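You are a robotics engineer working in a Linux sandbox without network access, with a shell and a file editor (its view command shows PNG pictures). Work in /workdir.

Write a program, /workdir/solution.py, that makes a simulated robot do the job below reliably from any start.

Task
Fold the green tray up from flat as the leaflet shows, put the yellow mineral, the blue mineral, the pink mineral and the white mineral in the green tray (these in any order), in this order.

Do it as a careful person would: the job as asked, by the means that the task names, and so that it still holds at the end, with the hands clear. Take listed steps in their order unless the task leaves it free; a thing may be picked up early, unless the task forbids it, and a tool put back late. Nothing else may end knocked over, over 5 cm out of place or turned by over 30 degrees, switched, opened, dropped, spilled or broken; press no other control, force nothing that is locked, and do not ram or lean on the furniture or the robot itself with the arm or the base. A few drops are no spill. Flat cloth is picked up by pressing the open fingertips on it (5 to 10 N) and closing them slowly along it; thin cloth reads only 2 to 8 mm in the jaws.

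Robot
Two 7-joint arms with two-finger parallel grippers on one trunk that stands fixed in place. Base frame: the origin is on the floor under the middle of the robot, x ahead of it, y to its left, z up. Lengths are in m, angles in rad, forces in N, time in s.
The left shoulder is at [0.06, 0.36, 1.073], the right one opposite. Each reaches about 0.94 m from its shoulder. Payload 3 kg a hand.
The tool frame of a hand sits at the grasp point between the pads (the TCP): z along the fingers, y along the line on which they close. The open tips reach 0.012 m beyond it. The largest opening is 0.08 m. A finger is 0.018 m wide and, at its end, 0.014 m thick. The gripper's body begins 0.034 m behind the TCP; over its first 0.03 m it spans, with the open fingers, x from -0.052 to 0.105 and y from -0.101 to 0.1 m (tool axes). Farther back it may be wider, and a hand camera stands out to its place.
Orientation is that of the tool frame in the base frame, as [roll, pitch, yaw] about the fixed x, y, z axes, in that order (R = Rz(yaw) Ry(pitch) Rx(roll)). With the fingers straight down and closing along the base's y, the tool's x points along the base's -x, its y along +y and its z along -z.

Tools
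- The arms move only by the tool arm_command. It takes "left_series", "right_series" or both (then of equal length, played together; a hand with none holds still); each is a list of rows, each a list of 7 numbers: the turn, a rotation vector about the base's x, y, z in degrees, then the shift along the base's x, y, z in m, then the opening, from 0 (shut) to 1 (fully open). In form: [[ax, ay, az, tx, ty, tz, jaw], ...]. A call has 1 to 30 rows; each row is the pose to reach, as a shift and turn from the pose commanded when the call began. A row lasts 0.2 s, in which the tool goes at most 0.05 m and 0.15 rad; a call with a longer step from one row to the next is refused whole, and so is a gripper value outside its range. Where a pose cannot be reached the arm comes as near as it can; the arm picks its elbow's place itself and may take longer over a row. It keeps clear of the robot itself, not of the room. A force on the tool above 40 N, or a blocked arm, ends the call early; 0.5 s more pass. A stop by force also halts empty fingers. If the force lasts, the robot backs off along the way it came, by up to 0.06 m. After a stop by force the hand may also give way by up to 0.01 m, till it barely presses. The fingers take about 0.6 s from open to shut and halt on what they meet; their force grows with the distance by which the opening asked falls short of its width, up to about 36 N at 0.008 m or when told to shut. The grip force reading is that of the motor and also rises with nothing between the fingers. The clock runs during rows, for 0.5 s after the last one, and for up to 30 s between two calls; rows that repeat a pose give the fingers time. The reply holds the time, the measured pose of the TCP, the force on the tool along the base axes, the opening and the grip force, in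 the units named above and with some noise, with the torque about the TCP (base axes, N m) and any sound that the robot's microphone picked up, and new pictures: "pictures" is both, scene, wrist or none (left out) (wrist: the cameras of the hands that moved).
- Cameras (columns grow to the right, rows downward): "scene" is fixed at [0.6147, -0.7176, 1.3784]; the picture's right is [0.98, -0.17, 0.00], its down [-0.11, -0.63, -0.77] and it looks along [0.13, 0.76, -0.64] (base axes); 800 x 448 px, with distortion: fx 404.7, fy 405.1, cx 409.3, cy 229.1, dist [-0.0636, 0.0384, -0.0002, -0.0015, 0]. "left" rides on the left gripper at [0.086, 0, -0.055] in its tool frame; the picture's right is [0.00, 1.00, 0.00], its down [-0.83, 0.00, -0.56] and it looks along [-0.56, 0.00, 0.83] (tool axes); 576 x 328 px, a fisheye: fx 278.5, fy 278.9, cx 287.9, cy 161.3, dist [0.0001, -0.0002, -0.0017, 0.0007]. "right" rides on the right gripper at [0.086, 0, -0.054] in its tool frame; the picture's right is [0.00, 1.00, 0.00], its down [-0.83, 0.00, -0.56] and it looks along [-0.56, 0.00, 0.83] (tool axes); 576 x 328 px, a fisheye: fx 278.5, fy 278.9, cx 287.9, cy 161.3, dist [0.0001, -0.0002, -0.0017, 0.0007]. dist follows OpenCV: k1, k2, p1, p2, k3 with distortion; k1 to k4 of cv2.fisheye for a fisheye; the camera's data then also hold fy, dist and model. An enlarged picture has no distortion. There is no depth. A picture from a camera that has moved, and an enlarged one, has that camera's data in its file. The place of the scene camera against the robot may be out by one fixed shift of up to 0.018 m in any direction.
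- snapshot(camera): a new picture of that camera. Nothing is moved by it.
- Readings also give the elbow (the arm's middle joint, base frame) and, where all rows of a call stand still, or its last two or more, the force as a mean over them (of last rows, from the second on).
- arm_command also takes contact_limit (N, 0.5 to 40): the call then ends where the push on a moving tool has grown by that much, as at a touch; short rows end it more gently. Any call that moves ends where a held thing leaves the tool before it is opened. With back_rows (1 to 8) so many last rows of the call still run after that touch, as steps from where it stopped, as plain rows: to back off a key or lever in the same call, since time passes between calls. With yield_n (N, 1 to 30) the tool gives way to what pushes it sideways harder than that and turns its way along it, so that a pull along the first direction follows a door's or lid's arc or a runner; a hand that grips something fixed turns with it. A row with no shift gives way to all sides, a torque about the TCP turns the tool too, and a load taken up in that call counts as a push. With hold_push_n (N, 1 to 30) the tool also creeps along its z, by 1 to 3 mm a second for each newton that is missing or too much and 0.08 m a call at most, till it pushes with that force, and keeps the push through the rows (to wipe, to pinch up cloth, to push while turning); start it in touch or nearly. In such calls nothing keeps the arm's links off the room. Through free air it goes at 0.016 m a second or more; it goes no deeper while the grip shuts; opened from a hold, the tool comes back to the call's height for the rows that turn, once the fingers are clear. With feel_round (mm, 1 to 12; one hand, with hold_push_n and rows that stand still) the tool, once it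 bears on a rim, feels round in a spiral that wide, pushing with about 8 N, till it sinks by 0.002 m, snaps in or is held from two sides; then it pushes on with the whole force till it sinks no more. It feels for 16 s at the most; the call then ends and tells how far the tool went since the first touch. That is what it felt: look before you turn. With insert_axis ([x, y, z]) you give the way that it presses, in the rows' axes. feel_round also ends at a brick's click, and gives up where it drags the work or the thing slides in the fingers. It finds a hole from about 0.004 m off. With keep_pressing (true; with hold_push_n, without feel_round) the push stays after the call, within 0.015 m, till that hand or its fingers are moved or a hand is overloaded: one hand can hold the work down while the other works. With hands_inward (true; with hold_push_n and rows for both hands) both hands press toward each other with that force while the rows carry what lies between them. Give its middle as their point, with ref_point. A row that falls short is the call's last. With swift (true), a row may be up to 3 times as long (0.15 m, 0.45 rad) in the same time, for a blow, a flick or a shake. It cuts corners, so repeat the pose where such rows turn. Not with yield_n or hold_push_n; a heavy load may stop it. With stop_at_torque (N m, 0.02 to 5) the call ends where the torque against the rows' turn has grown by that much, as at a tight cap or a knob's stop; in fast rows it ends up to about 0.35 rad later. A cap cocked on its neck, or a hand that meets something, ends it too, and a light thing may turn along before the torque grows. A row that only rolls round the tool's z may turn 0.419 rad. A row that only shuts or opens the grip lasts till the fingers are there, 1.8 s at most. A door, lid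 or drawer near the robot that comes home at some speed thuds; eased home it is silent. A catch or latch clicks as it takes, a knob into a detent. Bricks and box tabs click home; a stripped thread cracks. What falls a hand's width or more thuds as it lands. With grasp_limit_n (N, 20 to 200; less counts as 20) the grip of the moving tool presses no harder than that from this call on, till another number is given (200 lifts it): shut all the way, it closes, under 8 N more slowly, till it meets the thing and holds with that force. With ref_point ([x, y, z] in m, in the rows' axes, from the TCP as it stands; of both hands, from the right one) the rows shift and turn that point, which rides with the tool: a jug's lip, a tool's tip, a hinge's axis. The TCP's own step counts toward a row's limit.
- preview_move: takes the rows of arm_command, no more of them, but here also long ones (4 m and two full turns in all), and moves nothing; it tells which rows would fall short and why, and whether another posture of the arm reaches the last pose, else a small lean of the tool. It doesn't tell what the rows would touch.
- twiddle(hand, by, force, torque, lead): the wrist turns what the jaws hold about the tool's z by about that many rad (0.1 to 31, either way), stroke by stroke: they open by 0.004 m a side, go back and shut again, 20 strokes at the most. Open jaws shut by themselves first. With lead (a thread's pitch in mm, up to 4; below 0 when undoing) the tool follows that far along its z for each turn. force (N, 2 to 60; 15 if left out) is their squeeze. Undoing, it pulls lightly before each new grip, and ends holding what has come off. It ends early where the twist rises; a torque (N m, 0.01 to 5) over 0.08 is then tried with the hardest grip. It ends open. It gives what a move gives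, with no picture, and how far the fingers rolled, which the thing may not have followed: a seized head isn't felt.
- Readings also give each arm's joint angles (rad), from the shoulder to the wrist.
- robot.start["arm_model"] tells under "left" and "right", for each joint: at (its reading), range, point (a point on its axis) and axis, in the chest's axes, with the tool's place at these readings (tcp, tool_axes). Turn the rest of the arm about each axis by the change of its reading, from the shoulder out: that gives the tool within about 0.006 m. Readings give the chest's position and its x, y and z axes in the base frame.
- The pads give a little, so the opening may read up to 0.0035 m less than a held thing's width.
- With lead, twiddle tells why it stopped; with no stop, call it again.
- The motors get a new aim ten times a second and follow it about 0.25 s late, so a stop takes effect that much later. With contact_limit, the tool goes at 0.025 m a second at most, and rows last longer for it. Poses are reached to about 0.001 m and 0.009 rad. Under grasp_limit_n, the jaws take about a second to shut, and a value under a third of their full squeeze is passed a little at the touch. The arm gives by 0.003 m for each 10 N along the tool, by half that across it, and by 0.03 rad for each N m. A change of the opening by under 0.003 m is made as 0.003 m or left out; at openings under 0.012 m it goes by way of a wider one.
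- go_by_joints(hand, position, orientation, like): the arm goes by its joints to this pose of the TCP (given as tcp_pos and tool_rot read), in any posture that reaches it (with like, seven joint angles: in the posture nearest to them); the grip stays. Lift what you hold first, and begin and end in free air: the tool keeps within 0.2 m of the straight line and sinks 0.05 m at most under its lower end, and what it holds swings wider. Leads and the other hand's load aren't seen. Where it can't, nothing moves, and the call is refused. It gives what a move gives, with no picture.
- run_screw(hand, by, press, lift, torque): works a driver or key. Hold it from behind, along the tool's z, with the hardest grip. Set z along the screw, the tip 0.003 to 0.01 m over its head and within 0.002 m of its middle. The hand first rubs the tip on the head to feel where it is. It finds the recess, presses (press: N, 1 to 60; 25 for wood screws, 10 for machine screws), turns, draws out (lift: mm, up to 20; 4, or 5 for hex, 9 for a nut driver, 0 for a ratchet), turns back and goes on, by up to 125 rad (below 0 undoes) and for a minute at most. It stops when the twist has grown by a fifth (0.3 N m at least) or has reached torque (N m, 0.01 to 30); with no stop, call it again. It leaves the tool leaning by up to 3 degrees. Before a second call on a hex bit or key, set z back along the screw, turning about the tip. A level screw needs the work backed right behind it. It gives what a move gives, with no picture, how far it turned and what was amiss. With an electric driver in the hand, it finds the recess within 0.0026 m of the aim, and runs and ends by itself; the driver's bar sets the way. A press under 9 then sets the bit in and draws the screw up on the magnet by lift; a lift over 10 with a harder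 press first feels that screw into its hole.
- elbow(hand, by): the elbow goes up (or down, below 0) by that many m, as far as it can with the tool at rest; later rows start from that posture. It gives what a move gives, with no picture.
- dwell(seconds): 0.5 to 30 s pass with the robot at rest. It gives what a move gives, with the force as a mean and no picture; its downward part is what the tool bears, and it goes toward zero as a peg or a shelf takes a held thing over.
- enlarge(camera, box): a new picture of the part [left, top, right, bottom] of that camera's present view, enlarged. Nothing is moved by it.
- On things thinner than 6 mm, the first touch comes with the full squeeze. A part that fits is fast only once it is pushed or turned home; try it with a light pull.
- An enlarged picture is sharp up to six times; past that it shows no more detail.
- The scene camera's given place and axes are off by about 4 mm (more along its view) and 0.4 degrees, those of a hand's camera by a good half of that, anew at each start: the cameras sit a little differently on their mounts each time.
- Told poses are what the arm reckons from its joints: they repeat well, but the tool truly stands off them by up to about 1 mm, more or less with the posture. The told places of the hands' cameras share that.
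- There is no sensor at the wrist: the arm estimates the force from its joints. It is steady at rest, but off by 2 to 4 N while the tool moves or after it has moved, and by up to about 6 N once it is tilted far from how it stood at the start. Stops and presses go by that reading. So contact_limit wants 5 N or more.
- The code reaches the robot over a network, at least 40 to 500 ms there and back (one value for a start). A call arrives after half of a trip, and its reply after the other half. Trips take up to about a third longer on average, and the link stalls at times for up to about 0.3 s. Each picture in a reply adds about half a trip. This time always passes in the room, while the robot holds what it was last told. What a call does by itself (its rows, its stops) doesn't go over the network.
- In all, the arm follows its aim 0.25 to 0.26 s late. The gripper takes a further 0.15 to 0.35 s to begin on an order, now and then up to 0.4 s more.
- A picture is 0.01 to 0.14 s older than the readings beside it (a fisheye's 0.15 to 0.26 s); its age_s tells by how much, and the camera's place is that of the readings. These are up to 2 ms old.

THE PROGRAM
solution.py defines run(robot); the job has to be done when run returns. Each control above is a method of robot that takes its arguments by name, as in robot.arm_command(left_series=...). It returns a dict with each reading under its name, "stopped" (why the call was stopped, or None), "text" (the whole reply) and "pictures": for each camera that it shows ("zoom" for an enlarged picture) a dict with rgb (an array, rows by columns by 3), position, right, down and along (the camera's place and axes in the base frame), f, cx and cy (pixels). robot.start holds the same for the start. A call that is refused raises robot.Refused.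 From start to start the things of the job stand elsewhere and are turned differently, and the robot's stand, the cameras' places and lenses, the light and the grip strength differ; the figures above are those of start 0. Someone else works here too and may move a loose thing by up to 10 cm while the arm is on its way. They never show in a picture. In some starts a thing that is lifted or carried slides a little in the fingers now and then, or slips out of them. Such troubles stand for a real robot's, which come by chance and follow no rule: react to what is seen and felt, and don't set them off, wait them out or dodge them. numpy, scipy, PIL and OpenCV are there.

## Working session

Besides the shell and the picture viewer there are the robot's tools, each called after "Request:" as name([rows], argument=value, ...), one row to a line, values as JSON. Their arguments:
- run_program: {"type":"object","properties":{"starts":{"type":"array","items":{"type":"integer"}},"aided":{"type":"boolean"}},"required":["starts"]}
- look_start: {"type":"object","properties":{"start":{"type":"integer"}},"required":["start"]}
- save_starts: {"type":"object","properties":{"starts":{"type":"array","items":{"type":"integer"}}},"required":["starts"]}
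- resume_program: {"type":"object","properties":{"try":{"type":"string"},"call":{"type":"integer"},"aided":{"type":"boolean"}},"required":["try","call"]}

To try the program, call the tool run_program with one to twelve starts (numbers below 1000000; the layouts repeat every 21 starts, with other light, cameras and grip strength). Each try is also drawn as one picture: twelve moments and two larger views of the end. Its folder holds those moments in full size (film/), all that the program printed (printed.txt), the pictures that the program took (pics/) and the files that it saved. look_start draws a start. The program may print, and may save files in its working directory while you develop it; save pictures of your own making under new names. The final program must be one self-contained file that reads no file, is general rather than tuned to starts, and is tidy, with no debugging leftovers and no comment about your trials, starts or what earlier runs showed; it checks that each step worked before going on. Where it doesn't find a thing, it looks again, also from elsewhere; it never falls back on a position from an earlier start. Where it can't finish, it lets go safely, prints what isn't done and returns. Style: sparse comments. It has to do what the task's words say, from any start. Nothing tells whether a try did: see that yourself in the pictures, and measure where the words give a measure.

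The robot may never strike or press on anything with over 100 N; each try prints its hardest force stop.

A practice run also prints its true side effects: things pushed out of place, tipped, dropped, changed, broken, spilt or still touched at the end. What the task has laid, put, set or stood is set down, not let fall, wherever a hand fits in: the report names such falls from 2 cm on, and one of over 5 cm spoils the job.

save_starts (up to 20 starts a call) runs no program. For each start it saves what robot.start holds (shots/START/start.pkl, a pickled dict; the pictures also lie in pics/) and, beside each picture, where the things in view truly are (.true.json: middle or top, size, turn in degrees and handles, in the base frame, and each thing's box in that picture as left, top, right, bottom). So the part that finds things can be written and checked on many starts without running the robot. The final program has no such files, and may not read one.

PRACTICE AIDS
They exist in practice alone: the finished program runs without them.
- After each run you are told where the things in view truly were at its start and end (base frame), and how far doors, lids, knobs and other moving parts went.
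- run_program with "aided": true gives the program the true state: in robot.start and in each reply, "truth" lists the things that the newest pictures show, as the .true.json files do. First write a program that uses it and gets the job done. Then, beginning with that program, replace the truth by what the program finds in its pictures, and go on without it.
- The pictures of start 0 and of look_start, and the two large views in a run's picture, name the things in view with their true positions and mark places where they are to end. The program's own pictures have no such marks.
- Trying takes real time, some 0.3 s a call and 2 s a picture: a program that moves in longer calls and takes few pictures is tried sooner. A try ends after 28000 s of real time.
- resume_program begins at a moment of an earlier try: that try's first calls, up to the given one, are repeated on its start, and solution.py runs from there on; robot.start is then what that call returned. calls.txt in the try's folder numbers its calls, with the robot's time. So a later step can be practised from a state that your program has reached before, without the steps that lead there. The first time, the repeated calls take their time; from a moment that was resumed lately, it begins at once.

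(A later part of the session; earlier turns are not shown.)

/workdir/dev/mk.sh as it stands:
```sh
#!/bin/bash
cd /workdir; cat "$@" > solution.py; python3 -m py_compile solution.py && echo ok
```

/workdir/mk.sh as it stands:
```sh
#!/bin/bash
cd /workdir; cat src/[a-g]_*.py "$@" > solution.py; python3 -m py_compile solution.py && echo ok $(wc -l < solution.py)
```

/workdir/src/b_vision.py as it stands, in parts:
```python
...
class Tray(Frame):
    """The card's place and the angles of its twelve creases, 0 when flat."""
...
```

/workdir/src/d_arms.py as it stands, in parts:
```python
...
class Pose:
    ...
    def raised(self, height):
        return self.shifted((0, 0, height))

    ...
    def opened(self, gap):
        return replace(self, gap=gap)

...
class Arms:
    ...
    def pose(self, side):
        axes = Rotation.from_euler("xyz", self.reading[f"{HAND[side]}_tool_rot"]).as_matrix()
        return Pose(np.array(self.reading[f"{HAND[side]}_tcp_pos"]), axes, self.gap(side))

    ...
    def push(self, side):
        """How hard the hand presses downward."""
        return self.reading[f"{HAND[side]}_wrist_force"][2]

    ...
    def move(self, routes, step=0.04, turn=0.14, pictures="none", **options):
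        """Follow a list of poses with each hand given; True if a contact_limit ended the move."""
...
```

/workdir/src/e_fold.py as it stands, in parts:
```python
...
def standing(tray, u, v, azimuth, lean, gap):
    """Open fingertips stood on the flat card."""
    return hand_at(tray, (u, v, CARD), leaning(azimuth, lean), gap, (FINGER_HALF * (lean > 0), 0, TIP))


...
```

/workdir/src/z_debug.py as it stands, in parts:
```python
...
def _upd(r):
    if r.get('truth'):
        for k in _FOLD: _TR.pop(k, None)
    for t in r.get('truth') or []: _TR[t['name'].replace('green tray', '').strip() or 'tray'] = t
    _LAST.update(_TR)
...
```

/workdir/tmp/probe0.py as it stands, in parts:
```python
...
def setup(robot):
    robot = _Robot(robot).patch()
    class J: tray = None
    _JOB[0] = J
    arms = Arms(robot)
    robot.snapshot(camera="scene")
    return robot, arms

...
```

```bash
cd /workdir; cat tmp/probe0.py; cat tmp/zz.py
```

```text
def tray_from_holder(arms, end):
    p = arms.pose(-end)
    yaw = np.degrees(np.arctan2(-p.axes[1, 0], -p.axes[0, 0])) - 90 * end
    t = Tray(np.array([0, 0, 0.7403]), yaw, np.array([88, 88, 90, 90, 90, 90, 80, 60, 50, 0, 0, 0.]))
    h = standing(t, 0, -end * 0.055, 90 * end, 0, 0.068).raised(HOVER).shifted((0, -end * 0.095, 0))
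    return replace(t, origin=t.origin + (p.place - h.place) * (1, 1, 0))

def setup(robot):
    robot = _Robot(robot).patch()
    class J: tray = None
    _JOB[0] = J
    arms = Arms(robot)
    robot.snapshot(camera="scene")
    return robot, arms

def astride(arms, tray, end, dv, z, gap, n=3, **k):
    pose = forking(tray, end, HALF_V + dv - 0.005, z, 0, 0.01).opened(gap)
    try: arms.move({end: [pose] * n}, step=0.004, **k)
    except Setback as e: _log('   SETBACK', e)

TRAY0 = Tray(np.array([0.6167, -0.0545, 0.7403]), -1.0, np.zeros(12))
_STOP = ['put the']
_RESUME = dict(call=192, mounts={1: [0]*6, -1: [0]*6}, table=[0.7403, 0.516, -0.464, 0.378], clicks={},
               expected=([0.614, -0.041, 0.7403], 0, [85, 86, 90, 90, 90, 88, 38, 2, 1, 0, 0, 0.]))
```

```bash
cd /workdir && for d in runs/098_start420007 runs/097_start420009 runs/098_start420001 runs/098_start420008 runs/098_start420011 runs/098_start420013 runs/098_start420020; do echo "== $d"; python3 - "$d" <<'E'
import sys
L=[l.split() for l in open(sys.argv[1]+'/calls.txt')]
i=[k for k,l in enumerate(L) if l[3]=='dwell'][0]
print(' '.join('%s:%.1f%s'%(L[k][0],float(L[k][1])-float(L[k-1][1]),'D' if L[k][3]=='dwell' else '' if L[k][3]=='arm_command' else 'J') for k in range(i,i+22)))
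E
ls $d/pics | tr '\n' ' ' | cut -c1-10; done; grep -l "raise the front wall: a hand" runs/*/printed.txt | wc -l; for f in $(grep -l "raise the front wall: a hand" runs/*/printed.txt); do d=$(dirname $f); [ -f $d/log.txt ] && { echo $d; grep -B3 -m1 -E "#.*(40|above|stopped)" <(sed -n '/STEP raise the front/,/LOOK/p' $d/log.txt) | cut -c1-220; }; done | tail -50
```

```text
== runs/098_start420007
61:8.7D 62:3.5 63:2.3 64:4.9 65:5.0 66:1.3 67:2.9 68:2.0 69:1.4 70:2.7 71:6.7 72:0.9 73:3.5 74:4.9 75:10.7D 76:2.5 77:1.2 78:4.9 79:5.1 80:1.3 81:2.8 82:1.5
000_left.j
== runs/097_start420009
87:8.7D 88:3.5 89:2.2 90:4.8 91:1.2J 92:4.9 93:1.2 94:2.8 95:1.4 96:1.2 97:2.8 98:6.6 99:0.9 100:3.3 101:3.8 102:1.6D 103:1.6 104:1.7 105:1.6 106:4.8 107:5.7 108:1.2
000_left.j
== runs/098_start420001
68:8.8D 69:3.7 70:2.5 71:5.5 72:1.9J 73:4.9 74:1.5 75:3.0 76:1.6 77:1.5 78:3.0 79:4.7 80:1.9D 81:1.8 82:1.9 83:1.8 84:5.1 85:5.3 86:1.4 87:3.1 88:1.6 89:1.5
000_left.j
== runs/098_start420008
61:8.6D 62:3.5 63:2.2 64:4.8 65:4.7 66:1.2 67:2.8 68:1.4 69:1.2 70:2.8 71:6.7 72:0.7 73:3.4 74:2.2 75:1.5D 76:1.4 77:1.6 78:1.6 79:4.8 80:4.8 81:1.2 82:2.8
000_left.j
== runs/098_start420011
99:8.8D 100:3.6 101:2.4 102:5.5 103:1.7J 104:4.8 105:1.4 106:3.0 107:1.8 108:1.4 109:2.8 110:2.7 111:1.7D 112:1.7 113:1.8 114:1.8 115:5.0 116:5.2 117:1.4 118:3.0 119:1.6 120:1.4
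000_left.j
== runs/098_start420013
61:8.8D 62:3.5 63:2.5 64:4.9 65:5.0 66:1.4 67:3.0 68:1.5 69:1.7D 70:1.8 71:1.7 72:1.7 73:5.0 74:4.9 75:1.3 76:3.0 77:1.5 78:1.7 79:2.7 80:6.7 81:1.0 82:3.5
000_left.j
== runs/098_start420020
73:8.6D 74:3.5 75:2.2 76:4.9 77:5.0 78:1.2 79:2.9 80:1.4 81:1.5 82:2.8 83:2.6 84:1.6D 85:1.6 86:1.7 87:1.7 88:5.3 89:4.9 90:1.2 91:2.9 92:1.5 93:1.2 94:2.9
000_left.j
23
runs/044_start16
    #69 t=210 arm_c L26 z=-6.1 F=-1,-0,0 g=8.0 |  32  24   0   0  -0   0   1   0   -   1   0   - @0.583,-0.017,-48 t0 
    #70 t=211 arm_c R3 z=16.2 F=2,2,-0 g=55.9 |  32  24   0   0  -0   0   1   0   -   1   0   - @0.583,-0.017,-48 t0 
    #71 t=214 arm_c R10 z=4.0 F=-4,-2,22 g=56.3 |  32  24   -   0  -0   0   1   0   -   1   0  -0 @0.583,-0.017,-48 t0 
    #72 t=217 arm_c L26 z=31.5 F=-1,-0,-2 g=8.0 |  57  24   -   0  -0   0   1   0   -   1   0  -0 @0.585,-0.019,-48 t4 stopped in row 12 (right hand): passed its limit at 40 N (the readings are from after the stop); the 
runs/050_start3
    #89 t=237 arm_c L30 z=13.9 F=0,2,-0 g=8.1 (R 16) |  46  24   0   0  -0   0   1   0   -   1   0   - @0.582,-0.016,-49 t0 
    #90 t=237 arm_c L1 z=9.2 F=-0,2,2 g=8.1 (R 16) |  46  24   0   0  -0   0   1   0   -   1   0   - @0.582,-0.016,-49 t0 
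    #91 t=241 arm_c R14 z=3.9 F=-6,-4,16 g=56.4 |  46  24   0   0  -0   0   1   0   -   1   0   - @0.582,-0.016,-49 t0 
    #92 t=245 arm_c L21 z=31.4 F=-2,2,-1 g=8.1 |  75  24   0   0  -0   0   0   0   -   0  -0   - @0.603,-0.033,-46 t0 stopped in row 17 (right hand): passed its limit at 40 N (the readings are from after the stop); the c
runs/050_start6
    #78 t=234 arm_c L30 z=14.1 F=-1,-1,4 g=7.7 (R 15) |  46  24   0   0  -0   0   1   0   -   1   0   - @0.585,-0.016,-49 t0 
    #79 t=235 arm_c L1 z=9.5 F=-1,-1,3 g=7.7 (R 15) |  46  24  -0   0  -0   0   1   0   -   1   0   - @0.585,-0.016,-49 t0 
    #80 t=238 arm_c R14 z=3.8 F=-3,-2,13 g=55.8 |  45  24   -   0  -0   0   1   0   -   1   0  -0 @0.586,-0.016,-49 t0 
    #81 t=243 arm_c L21 z=27.9 F=-0,-3,4 g=7.7 | 131  24  -1   0  -1   0   0   -   -   0   0  -0 @0.588,-0.018,-49 t0 stopped in row 20 (right hand): passed its limit at 40 N (the readings are from after the stop); the c
runs/050_start7
    #68 t=185 arm_c L18 z=102.3 F=1,-2,0 g=7.9 R18 z=135.1 F=0,-1,-0 g=57.6 |  -0  24   0   0  -0   0   1   0   -   1   0   - @0.583,-0.020,-48 t0 
    #69 t=186 arm_c R3 z=65.0 F=-0,0,-0 g=57.6 |  -0  24   0   0  -0   0   1   0   -   1   0   - @0.583,-0.020,-48 t0 
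    #70 t=189 arm_c R11 z=12.6 F=0,0,1 g=57.6 |  -0  24   0   0  -0   0   1   0   -   1   0   - @0.583,-0.020,-48 t0 
    #71 t=190 arm_c R4 z=4.9 F=1,0,0 g=54.7 |   0  24   0   0  -0   0   1   0   -   1   0   - @0.584,-0.019,-48 t0 stopped in row 4 (right hand): passed its limit at 40 N (the readings are from after the stop); the comma
runs/051_start0
    #83 t=234 arm_c L18 z=101.7 F=-2,-1,2 g=8.8 R18 z=134.0 F=-0,-1,-1 g=56.0 |  -0  24  -0   0  -0   0   1   0   -   1   0   - @0.587,-0.018,-47 t0 
    #84 t=235 arm_c R3 z=64.4 F=-0,-0,-1 g=56.0 |  -0  24  -0   0  -0   0   1   0   -   1   0   - @0.587,-0.018,-47 t0 
    #85 t=238 arm_c R11 z=12.8 F=-2,-1,0 g=56.0 |  -0  24  -0   0  -0   0   1   0   -   1   0   - @0.587,-0.018,-47 t0 
    #86 t=240 arm_c R4 z=4.2 F=-5,-2,15 g=56.0 |   0  24  -0   0  -0   0   1   0   -   1   0   - @0.587,-0.018,-48 t0 
runs/055_start4
    #100 t=249 arm_c R4 z=3.9 F=-6,-4,17 g=57.0 |   0  24   0   0  -0   0   1   0   -   1   0   - @0.578,-0.013,-50 t0 
    #101 t=251 arm_c L4 z=21.4 F=0,0,-1 g=7.3 (R 18) |   0  24   0   0  -0   0   1   0   -   1   0   - @0.578,-0.013,-50 t0 
    #102 t=254 arm_c L10 z=-28.4 F=0,1,2 g=7.3 (R 18) |   0  24   0   0  -0   0   1   0   -   1   0   - @0.578,-0.013,-50 t0 
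    #103 t=256 arm_c L30 z=-6.5 F=2,3,0 g=7.3 |  10  24   0   0  -0   0   1   0   -   1   0   - @0.580,-0.014,-50 t2 stopped in row 10 (right hand): passed its limit at 40 N (the readings are from after the stop); the co
runs/063_start32
    #103 t=283 arm_c L18 z=102.5 F=-1,-1,2 g=7.9 R18 z=133.7 F=-2,-2,1 g=56.0 |   
    #104 t=285 arm_c R3 z=65.1 F=-3,-0,-1 g=56.0 |   
    #105 t=288 arm_c R11 z=12.3 F=-2,-1,-1 g=56.0 |   
    #106 t=289 arm_c R4 z=4.2 F=-0,-2,3 g=56.0 |   stopped in row 4 (right hand): passed its limit at 40 N (the readings are from after the stop); the commanded pose is no
runs/063_start49
    #78 t=218 arm_c L30 z=14.8 F=-1,1,1 g=7.3 (R 18) |   
    #79 t=219 arm_c L1 z=10.5 F=-0,1,1 g=7.3 (R 18) |   
    #80 t=223 arm_c R14 z=4.4 F=-5,-5,16 g=56.0 |   
    #81 t=227 arm_c L21 z=29.1 F=-1,0,3 g=7.3 |   stopped in row 20 (right hand): passed its limit at 40 N (the readings are from after the stop); the commanded pose is n
runs/069_start23
    #89 t=228 arm_c R4 z=4.1 F=-4,-3,18 g=55.9 |   
    #90 t=229 arm_c L3 z=22.5 F=-1,2,-1 g=8.0 (R 18) |   
    #91 t=232 arm_c L11 z=-27.7 F=-1,1,-1 g=8.0 (R 18) |   
    #92 t=236 arm_c L30 z=30.7 F=-2,2,-3 g=8.0 |   stopped in row 19 (right hand): passed its limit at 40 N (the readings are from after the stop); the commanded pose is n
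runs/083_start315005
    #90 t=251 arm_c R4 z=3.9 F=-4,-6,17 g=57.4 |   0  24   0   0  -0   0   1   0   -   1   0   - @0.583,-0.015,-50 t0 
    #91 t=252 arm_c L3 z=21.7 F=0,-0,0 g=8.1 (R 18) |   0  24   0   0  -0   0   1   0   -   1   0   - @0.584,-0.015,-50 t0 
    #92 t=255 arm_c L10 z=-27.7 F=-0,-0,0 g=8.1 (R 17) |   0  24   0   0  -0   0   1   0   -   1   0   - @0.584,-0.015,-50 t0 
    #93 t=258 arm_c L30 z=-10.6 F=-2,2,0 g=8.1 |   6  24   0   0  -0   0   1   0   -   1   0   - @0.585,-0.016,-50 t1 stopped in row 9 (right hand): passed its limit at 40 N (the readings are from after the stop); the co
```

```bash
cd /workdir && cat > tmp/probe.py <<'E'

def run(robot):
    robot, arms = setup(robot)
    p = arms.pose(-1)
    yaw = np.degrees(np.arctan2(-p.axes[1, 1] * 0 + p.axes[0, 1], -p.axes[1, 1]))
    t = Tray(np.array([0, 0, 0.7403]), yaw, np.zeros(12))
    h = standing(t, 0.005, -0.005, 180, 8, 0.056).raised(0.008)
    t = replace(t, origin=t.origin + (p.place - h.place))
    print('tray', t.origin, t.yaw, arms.reading['right_joint angles'])
    arms.aim[-1] = arms.aim[-1].opened(0.056)
    arms.aim[1] = arms.aim[1].opened(0.008)
    rng = np.random.default_rng(1)
    left = arms.aim[1]
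    res = {}
    for k in range(14):
        for name, lean, depth in (('l8 d8', 8, 0.008), ('l8 d5', 8, 0.005), ('l0 d8', 0, 0.008), ('l4 d8', 4, 0.008)):
            du, dv = rng.uniform(-0.003, 0.003, 2)
            near = standing(t, (0.005, 0.035)[k % 2] + du, -0.005 + dv, 180, lean, 0.056)
            try:
                arms.move({-1: [arms.aim[-1].raised(near.place[2] + 0.012 - arms.aim[-1].place[2]), near.raised(0.012), near.raised(-depth)]}, step=0.006)
                f = arms.push(-1)
                arms.move({1: [left.raised(0.02), left, left.raised(0.02), left]}, step=0.003)
                res.setdefault(name, []).append('%.0f' % f)
            except Setback:
                res.setdefault(name, []).append('X')
    for k, v in res.items(): print(k, ' '.join(v))
E
sh mk.sh src/z_debug.py tmp/probe0.py tmp/probe.py
```

```text
ok 1450
```

Request:
resume_program(try="098_start420013", call=67)

```text
start 420013: the program ran to its end; ended at 700 s after 113 calls; force stops 0; side effects: sp tray is still touched; picture: runs/099_start420013/film.png
truly, at the start (base frame, m): green tray middle [0.702, -0.057, 0.741], turned -119.0 degrees; yellow mineral middle [0.58, 0.211, 0.758], turned -121.0 degrees; green tray inside top [0.706, -0.059, 0.743], turned -119.0 degrees; blue mineral middle [0.742, 0.236, 0.759], turned -111.0 degrees; pink mineral middle [0.715, -0.324, 0.759], turned -99.0 degrees; white mineral middle [0.649, -0.312, 0.759], turned -55.0 degrees; green tray right inner wall middle [0.62, -0.208, 0.741], turned to 0.0 degrees (shut 90.0, open 0.0); green tray right wall top middle [0.633, -0.184, 0.741], turned to 0.0 degrees (shut 90.0, open 0.0); green tray right front ear middle [0.572, -0.12, 0.741],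 turned to 0.0 degrees (shut 90.0, open 0.0); green tray right outer wall middle [0.646, -0.16, 0.741], turned to 0.0 degrees (shut 90.0, open 0.0); green tray left front ear middle [0.684, 0.086, 0.741], turned to 0.0 degrees (shut 90.0, open 0.0); green tray right back ear middle [0.721, -0.2, 0.741], turned to 0.0 degrees (shut 90.0, open 0.0); green tray front wall middle [0.627, -0.016, 0.741], turned to 0.0 degrees (shut 90.0, open 0.0); green tray left inner wall middle [0.784, 0.094, 0.741], turned to 0.0 degrees (shut 90.0, open 0.0); green tray left wall top middle [0.771, 0.07, 0.741], turned to 0.0 degrees (shut 90.0, open 0.0); green tray left outer wall middle [0.758, 0.046, 0.741], turned to 0.0 degrees (shut 90.0, open 0.0)
truly, at the end (base frame, m): green tray middle [0.597, -0.006, 0.741], turned -140.0 degrees; yellow mineral middle [0.714, 0.322, 0.758], turned -91.0 degrees; green tray inside top [0.6, -0.009, 0.743], turned -140.0 degrees; blue mineral middle [0.742, 0.236, 0.759], turned -111.0 degrees; pink mineral middle [0.715, -0.324, 0.759], turned -99.0 degrees; white mineral middle [0.714, -0.408, 0.759], turned -91.0 degrees; green tray back wall middle [0.651, -0.069, 0.751], turned to 23.9 degrees (shut 90.0, open 0.0); green tray right outer wall middle [0.507, -0.082, 0.742], turned to 0.6 degrees (shut 90.0, open 0.0); green tray right back ear middle [0.561, -0.144, 0.751], turned to 0.0 degrees (shut 90.0, open 0.0); green tray front wall middle [0.542, 0.06, 0.742], turned to 0.2 degrees (shut 90.0, open 0.0); green tray right wall top middle [0.486, -0.099, 0.742], turned to -0.0 degrees (shut 90.0, open 0.0); green tray right front ear middle [0.453, -0.017, 0.742], turned to -0.0 degrees (shut 90.0, open 0.0); green tray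 left outer wall middle [0.687, 0.07, 0.742], turned to 0.5 degrees (shut 90.0, open 0.0); green tray right inner wall middle [0.466, -0.117, 0.742], turned to -0.0 degrees (shut 90.0, open 0.0); green tray left back ear middle [0.739, 0.007, 0.751], turned to 0.0 degrees (shut 90.0, open 0.0); green tray left wall top middle [0.707, 0.088, 0.742], turned to 0.0 degrees (shut 90.0, open 0.0)
truly, parts that move: green tray right inner wall turns from 90 (shut) to 0 (open) degrees: 0 at the start, 0 to 0 on the way, -0 at the end; green tray right wall top turns from 90 (shut) to 0 (open) degrees: 0 at the start, 0 to 0 on the way, -0 at the end; green tray right front ear turns from 90 (shut) to 0 (open) degrees: 0 at the start, 0 to 0 on the way, -0 at the end; green tray right outer wall turns from 90 (shut) to 0 (open) degrees: 0 at the start, 0 to 2.7 on the way, 0.6 at the end; green tray left front ear turns from 90 (shut) to 0 (open) degrees: 0 at the start, 0 to 0 on the way, 0 at the end; green tray right back ear turns from 90 (shut) to 0 (open) degrees: 0 at the start, 0 to 0.1 on the way, 0 at the end; green tray front wall turns from 90 (shut) to 0 (open) degrees: 0 at the start, -0.3 to 3.8 on the way, 0.2 at the end; green tray left inner wall turns from 90 (shut) to 0 (open) degrees: 0 at the start, 0 to 0 on the way, 0 at the end
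tray [ 0.58340564 -0.01952041  0.74127814] -49.91726723470827 [-0.377, 1.161, 1.019, 1.819, -1.086, 0.906, -1.141]
l8 d8 19 16 19 16 17 16 16 17 18 16 16 17 17 16
l8 d5 11 12 12 10 9 10 10 10 8 10 10 10 9 12
l0 d8 16 17 17 16 16 17 16 17 17 16 16 15 16 16
l4 d8 16 16 16 16 18 16 17 15 15 17 16 17 20 18
```

```bash
cd /workdir && cat > tmp/probe.py <<'E'

def run(robot):
    print(robot.start['text'][:1500])
    robot, arms = setup(robot)
    p = arms.pose(-1)
    yaw = np.degrees(np.arctan2(p.axes[0, 1], -p.axes[1, 1]))
    c = _TR['tray']
    print('hand yaw', yaw, 'tray', c['centre'], c['yaw'] + 90, c['tilt'])
    arms.aim[-1] = arms.aim[-1].opened(0.056)
    arms.aim[1] = arms.aim[1].opened(0.008)
    rng = np.random.default_rng(2)
    res = {}
    for k in range(25):
        for name, lean, turn in (('l8 t0', 8, 0), ('l8 t12', 8, 12), ('l0 t0', 0, 0)):
            c = _TR['tray']
            t = Tray(np.array([*c['centre'][:2], 0.7403]), c['yaw'] + 90, np.zeros(12))
            du, dv = rng.uniform(-0.003, 0.003, 2)
            near = standing(t, 0.005 + du, -0.005 + dv, 180 + turn + rng.uniform(-0.7, 0.7), lean, 0.056)
            try:
                arms.move({-1: [arms.aim[-1].raised(near.place[2] + 0.012 - arms.aim[-1].place[2]), near.raised(0.012), near.raised(0.008)]}, step=0.008)
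                arms.move({-1: [near.raised(-0.008)] * 12}, step=0.004, pictures='scene')
                o = ''
            except Setback:
                o = 'X'
                _upd(robot.snapshot(camera='scene'))
            res.setdefault(name, []).append(o + '%.0f' % (1e3 * np.linalg.norm(np.subtract(_TR['tray']['centre'][:2], c['centre'][:2]))))
    for k, v in res.items(): print(k, ' '.join(v))
E
sh mk.sh src/z_debug.py tmp/probe0.py tmp/probe.py
```

```text
ok 1451
```

Request:
resume_program(try="098_start420013", call=68, aided=true)

```text
start 420013: the program ran to its end; ended at 624 s after 152 calls; force stops 2, the hardest at 40 N; side effects: sp tray is still touched; picture: runs/100_start420013/film.png
truly, at the start (base frame, m): green tray middle [0.702, -0.057, 0.741], turned -119.0 degrees; yellow mineral middle [0.58, 0.211, 0.758], turned -121.0 degrees; green tray inside top [0.706, -0.059, 0.743], turned -119.0 degrees; blue mineral middle [0.742, 0.236, 0.759], turned -111.0 degrees; pink mineral middle [0.715, -0.324, 0.759], turned -99.0 degrees; white mineral middle [0.649, -0.312, 0.759], turned -55.0 degrees; green tray right inner wall middle [0.62, -0.208, 0.741], turned to 0.0 degrees (shut 90.0, open 0.0); green tray right wall top middle [0.633, -0.184, 0.741], turned to 0.0 degrees (shut 90.0, open 0.0); green tray right front ear middle [0.572, -0.12, 0.741], turned to 0.0 degrees (shut 90.0, open 0.0); green tray right outer wall middle [0.646, -0.16, 0.741], turned to 0.0 degrees (shut 90.0, open 0.0); green tray left front ear middle [0.684, 0.086, 0.741], turned to 0.0 degrees (shut 90.0, open 0.0); green tray right back ear middle [0.721, -0.2, 0.741], turned to 0.0 degrees (shut 90.0, open 0.0); green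 tray front wall middle [0.627, -0.016, 0.741], turned to 0.0 degrees (shut 90.0, open 0.0); green tray left inner wall middle [0.784, 0.094, 0.741], turned to 0.0 degrees (shut 90.0, open 0.0); green tray left wall top middle [0.771, 0.07, 0.741], turned to 0.0 degrees (shut 90.0, open 0.0); green tray left outer wall middle [0.758, 0.046, 0.741], turned to 0.0 degrees (shut 90.0, open 0.0)
truly, at the end (base frame, m): green tray middle [0.594, -0.006, 0.741], turned -140.0 degrees; yellow mineral middle [0.714, 0.322, 0.758], turned -91.0 degrees; green tray inside top [0.597, -0.009, 0.743], turned -140.0 degrees; blue mineral middle [0.742, 0.236, 0.759], turned -111.0 degrees; pink mineral middle [0.715, -0.324, 0.759], turned -99.0 degrees; white mineral middle [0.714, -0.408, 0.759], turned -91.0 degrees; green tray back wall middle [0.648, -0.07, 0.751], turned to 23.8 degrees (shut 90.0, open 0.0); green tray front wall middle [0.539, 0.059, 0.742], turned to 0.1 degrees (shut 90.0, open 0.0); green tray right outer wall middle [0.504, -0.082, 0.742], turned to 0.6 degrees (shut 90.0, open 0.0); green tray left outer wall middle [0.684, 0.069, 0.742], turned to 0.6 degrees (shut 90.0, open 0.0); green tray right front ear middle [0.451, -0.017, 0.742], turned to -0.0 degrees (shut 90.0, open 0.0); green tray right back ear middle [0.558, -0.145, 0.751], turned to 0.0 degrees (shut 90.0, open 0.0); green tray left back ear middle [0.737, 0.006, 0.751], turned to 0.0 degrees (shut 90.0, open 0.0); green tray right wall top middle [0.483, -0.1, 0.742], turned to -0.0 degrees (shut 90.0, open 0.0); green tray left wall top middle [0.705, 0.087, 0.742], turned to 0.0 degrees (shut 90.0, open 0.0); green tray left front ear middle [0.629, 0.133, 0.742], turned to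 0.0 degrees (shut 90.0, open 0.0)
truly, parts that move: green tray right inner wall turns from 90 (shut) to 0 (open) degrees: 0 at the start, 0 to 0 on the way, 0 at the end; green tray right wall top turns from 90 (shut) to 0 (open) degrees: 0 at the start, 0 to 0 on the way, -0 at the end; green tray right front ear turns from 90 (shut) to 0 (open) degrees: 0 at the start, 0 to 0 on the way, -0 at the end; green tray right outer wall turns from 90 (shut) to 0 (open) degrees: 0 at the start, 0 to 0.9 on the way, 0.6 at the end; green tray left front ear turns from 90 (shut) to 0 (open) degrees: 0 at the start, 0 to 0 on the way, 0 at the end; green tray right back ear turns from 90 (shut) to 0 (open) degrees: 0 at the start, 0 to 0 on the way, 0 at the end; green tray front wall turns from 90 (shut) to 0 (open) degrees: 0 at the start, -0.2 to 0.2 on the way, 0.1 at the end; green tray left inner wall turns from 90 (shut) to 0 (open) degrees: 0 at the start, 0 to 0 on the way, 0 at the end
time: 192.2
left_tcp_pos: [0.4496, 0.0543, 0.8541]
left_tool_rot: [3.142, 0.433, 2.276]
left_wrist_force: [-0.2, 1.7, -0.3]
left_ft_torque: [-0.06, 0.12, -0.02]
left_finger_gap: 0.0072
left_finger_force: 0.1
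left_joint angles: [-0.452, 0.483, 0.876, 2.443, -1.616, 0.136, 1.019]
left_elbow: [0.2619, 0.3871, 1.3279]
right_tcp_pos: [0.578, -0.0209, 0.7573]
right_tool_rot: [-3.14, 0.139, -0.871]
right_wrist_force: [2.5, 0.6, 1.4]
right_ft_torque: [0.1, 0.1, -0.07]
right_finger_gap: 0.0558
right_finger_force: 0.2
right_joint angles: [-0.368, 1.171, 1.005, 1.812, -1.094, 0.895, -1.14]
right_elbow: [0.3729, -0.4059, 1.155]
right joints allow a turn about the tool's z of: [4.014, -2.443]
chest position: [0.0, -0.0, 1.073]
chest axes: [[1.0, 0.0, 0.0], [0.0, 1.0, 0.0], [0.0, 0.0, 1.0]]
stops so far: 1, the hardest at 40 N
stopped in row 4 (right hand): the force on the tool passed its limit at 40 N (the readings are from after the stop); the commanded pose is now the measured one
hand yaw -49.91726723470827 tray [0.583, -0.018, 0.741] -49.0 0
l8 t0 0 0 0 1 0 0 1 0 0 1 1 0 0 0 1 1 0 1 1 0 0 0 0 1 1
l8 t12 1 0 0 0 0 0 1 0 0 0 1 0 1 0 0 1 0 1 0 0 0 0 1 0 0
l0 t0 0 0 1 0 1 0 0 0 1 0 0 1 0 0 0 0 0 0 1 1 X0 1 0 0 0
```

```bash
cd /workdir && sh mk.sh && md5sum solution.py tmp/clean_v4.py && for d in runs/097_* runs/098_*; do cmp -s solution.py $d/solution.py && echo same || echo "DIFFERS $d"; done | sort | uniq -c; grep -cE "_log|_RESUME|truth|pickle|open\(" solution.py; for p in "a hand met something" "raise the front wall: a hand" "roll the .* end in: a hand" "have not got its base" "came down on something" "got away"; do echo "$p: $(grep -lE "$p" runs/097_*/printed.txt runs/098_*/printed.txt | wc -l) tries"; done
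```

```text
ok 1315
b224679e92683ee5193c2e792f01caaf  solution.py
b224679e92683ee5193c2e792f01caaf  tmp/clean_v4.py
     21 same
0
a hand met something: 7 tries
raise the front wall: a hand: 6 tries
roll the .* end in: a hand: 2 tries
have not got its base: 6 tries
came down on something: 2 tries
got away: 3 tries
```

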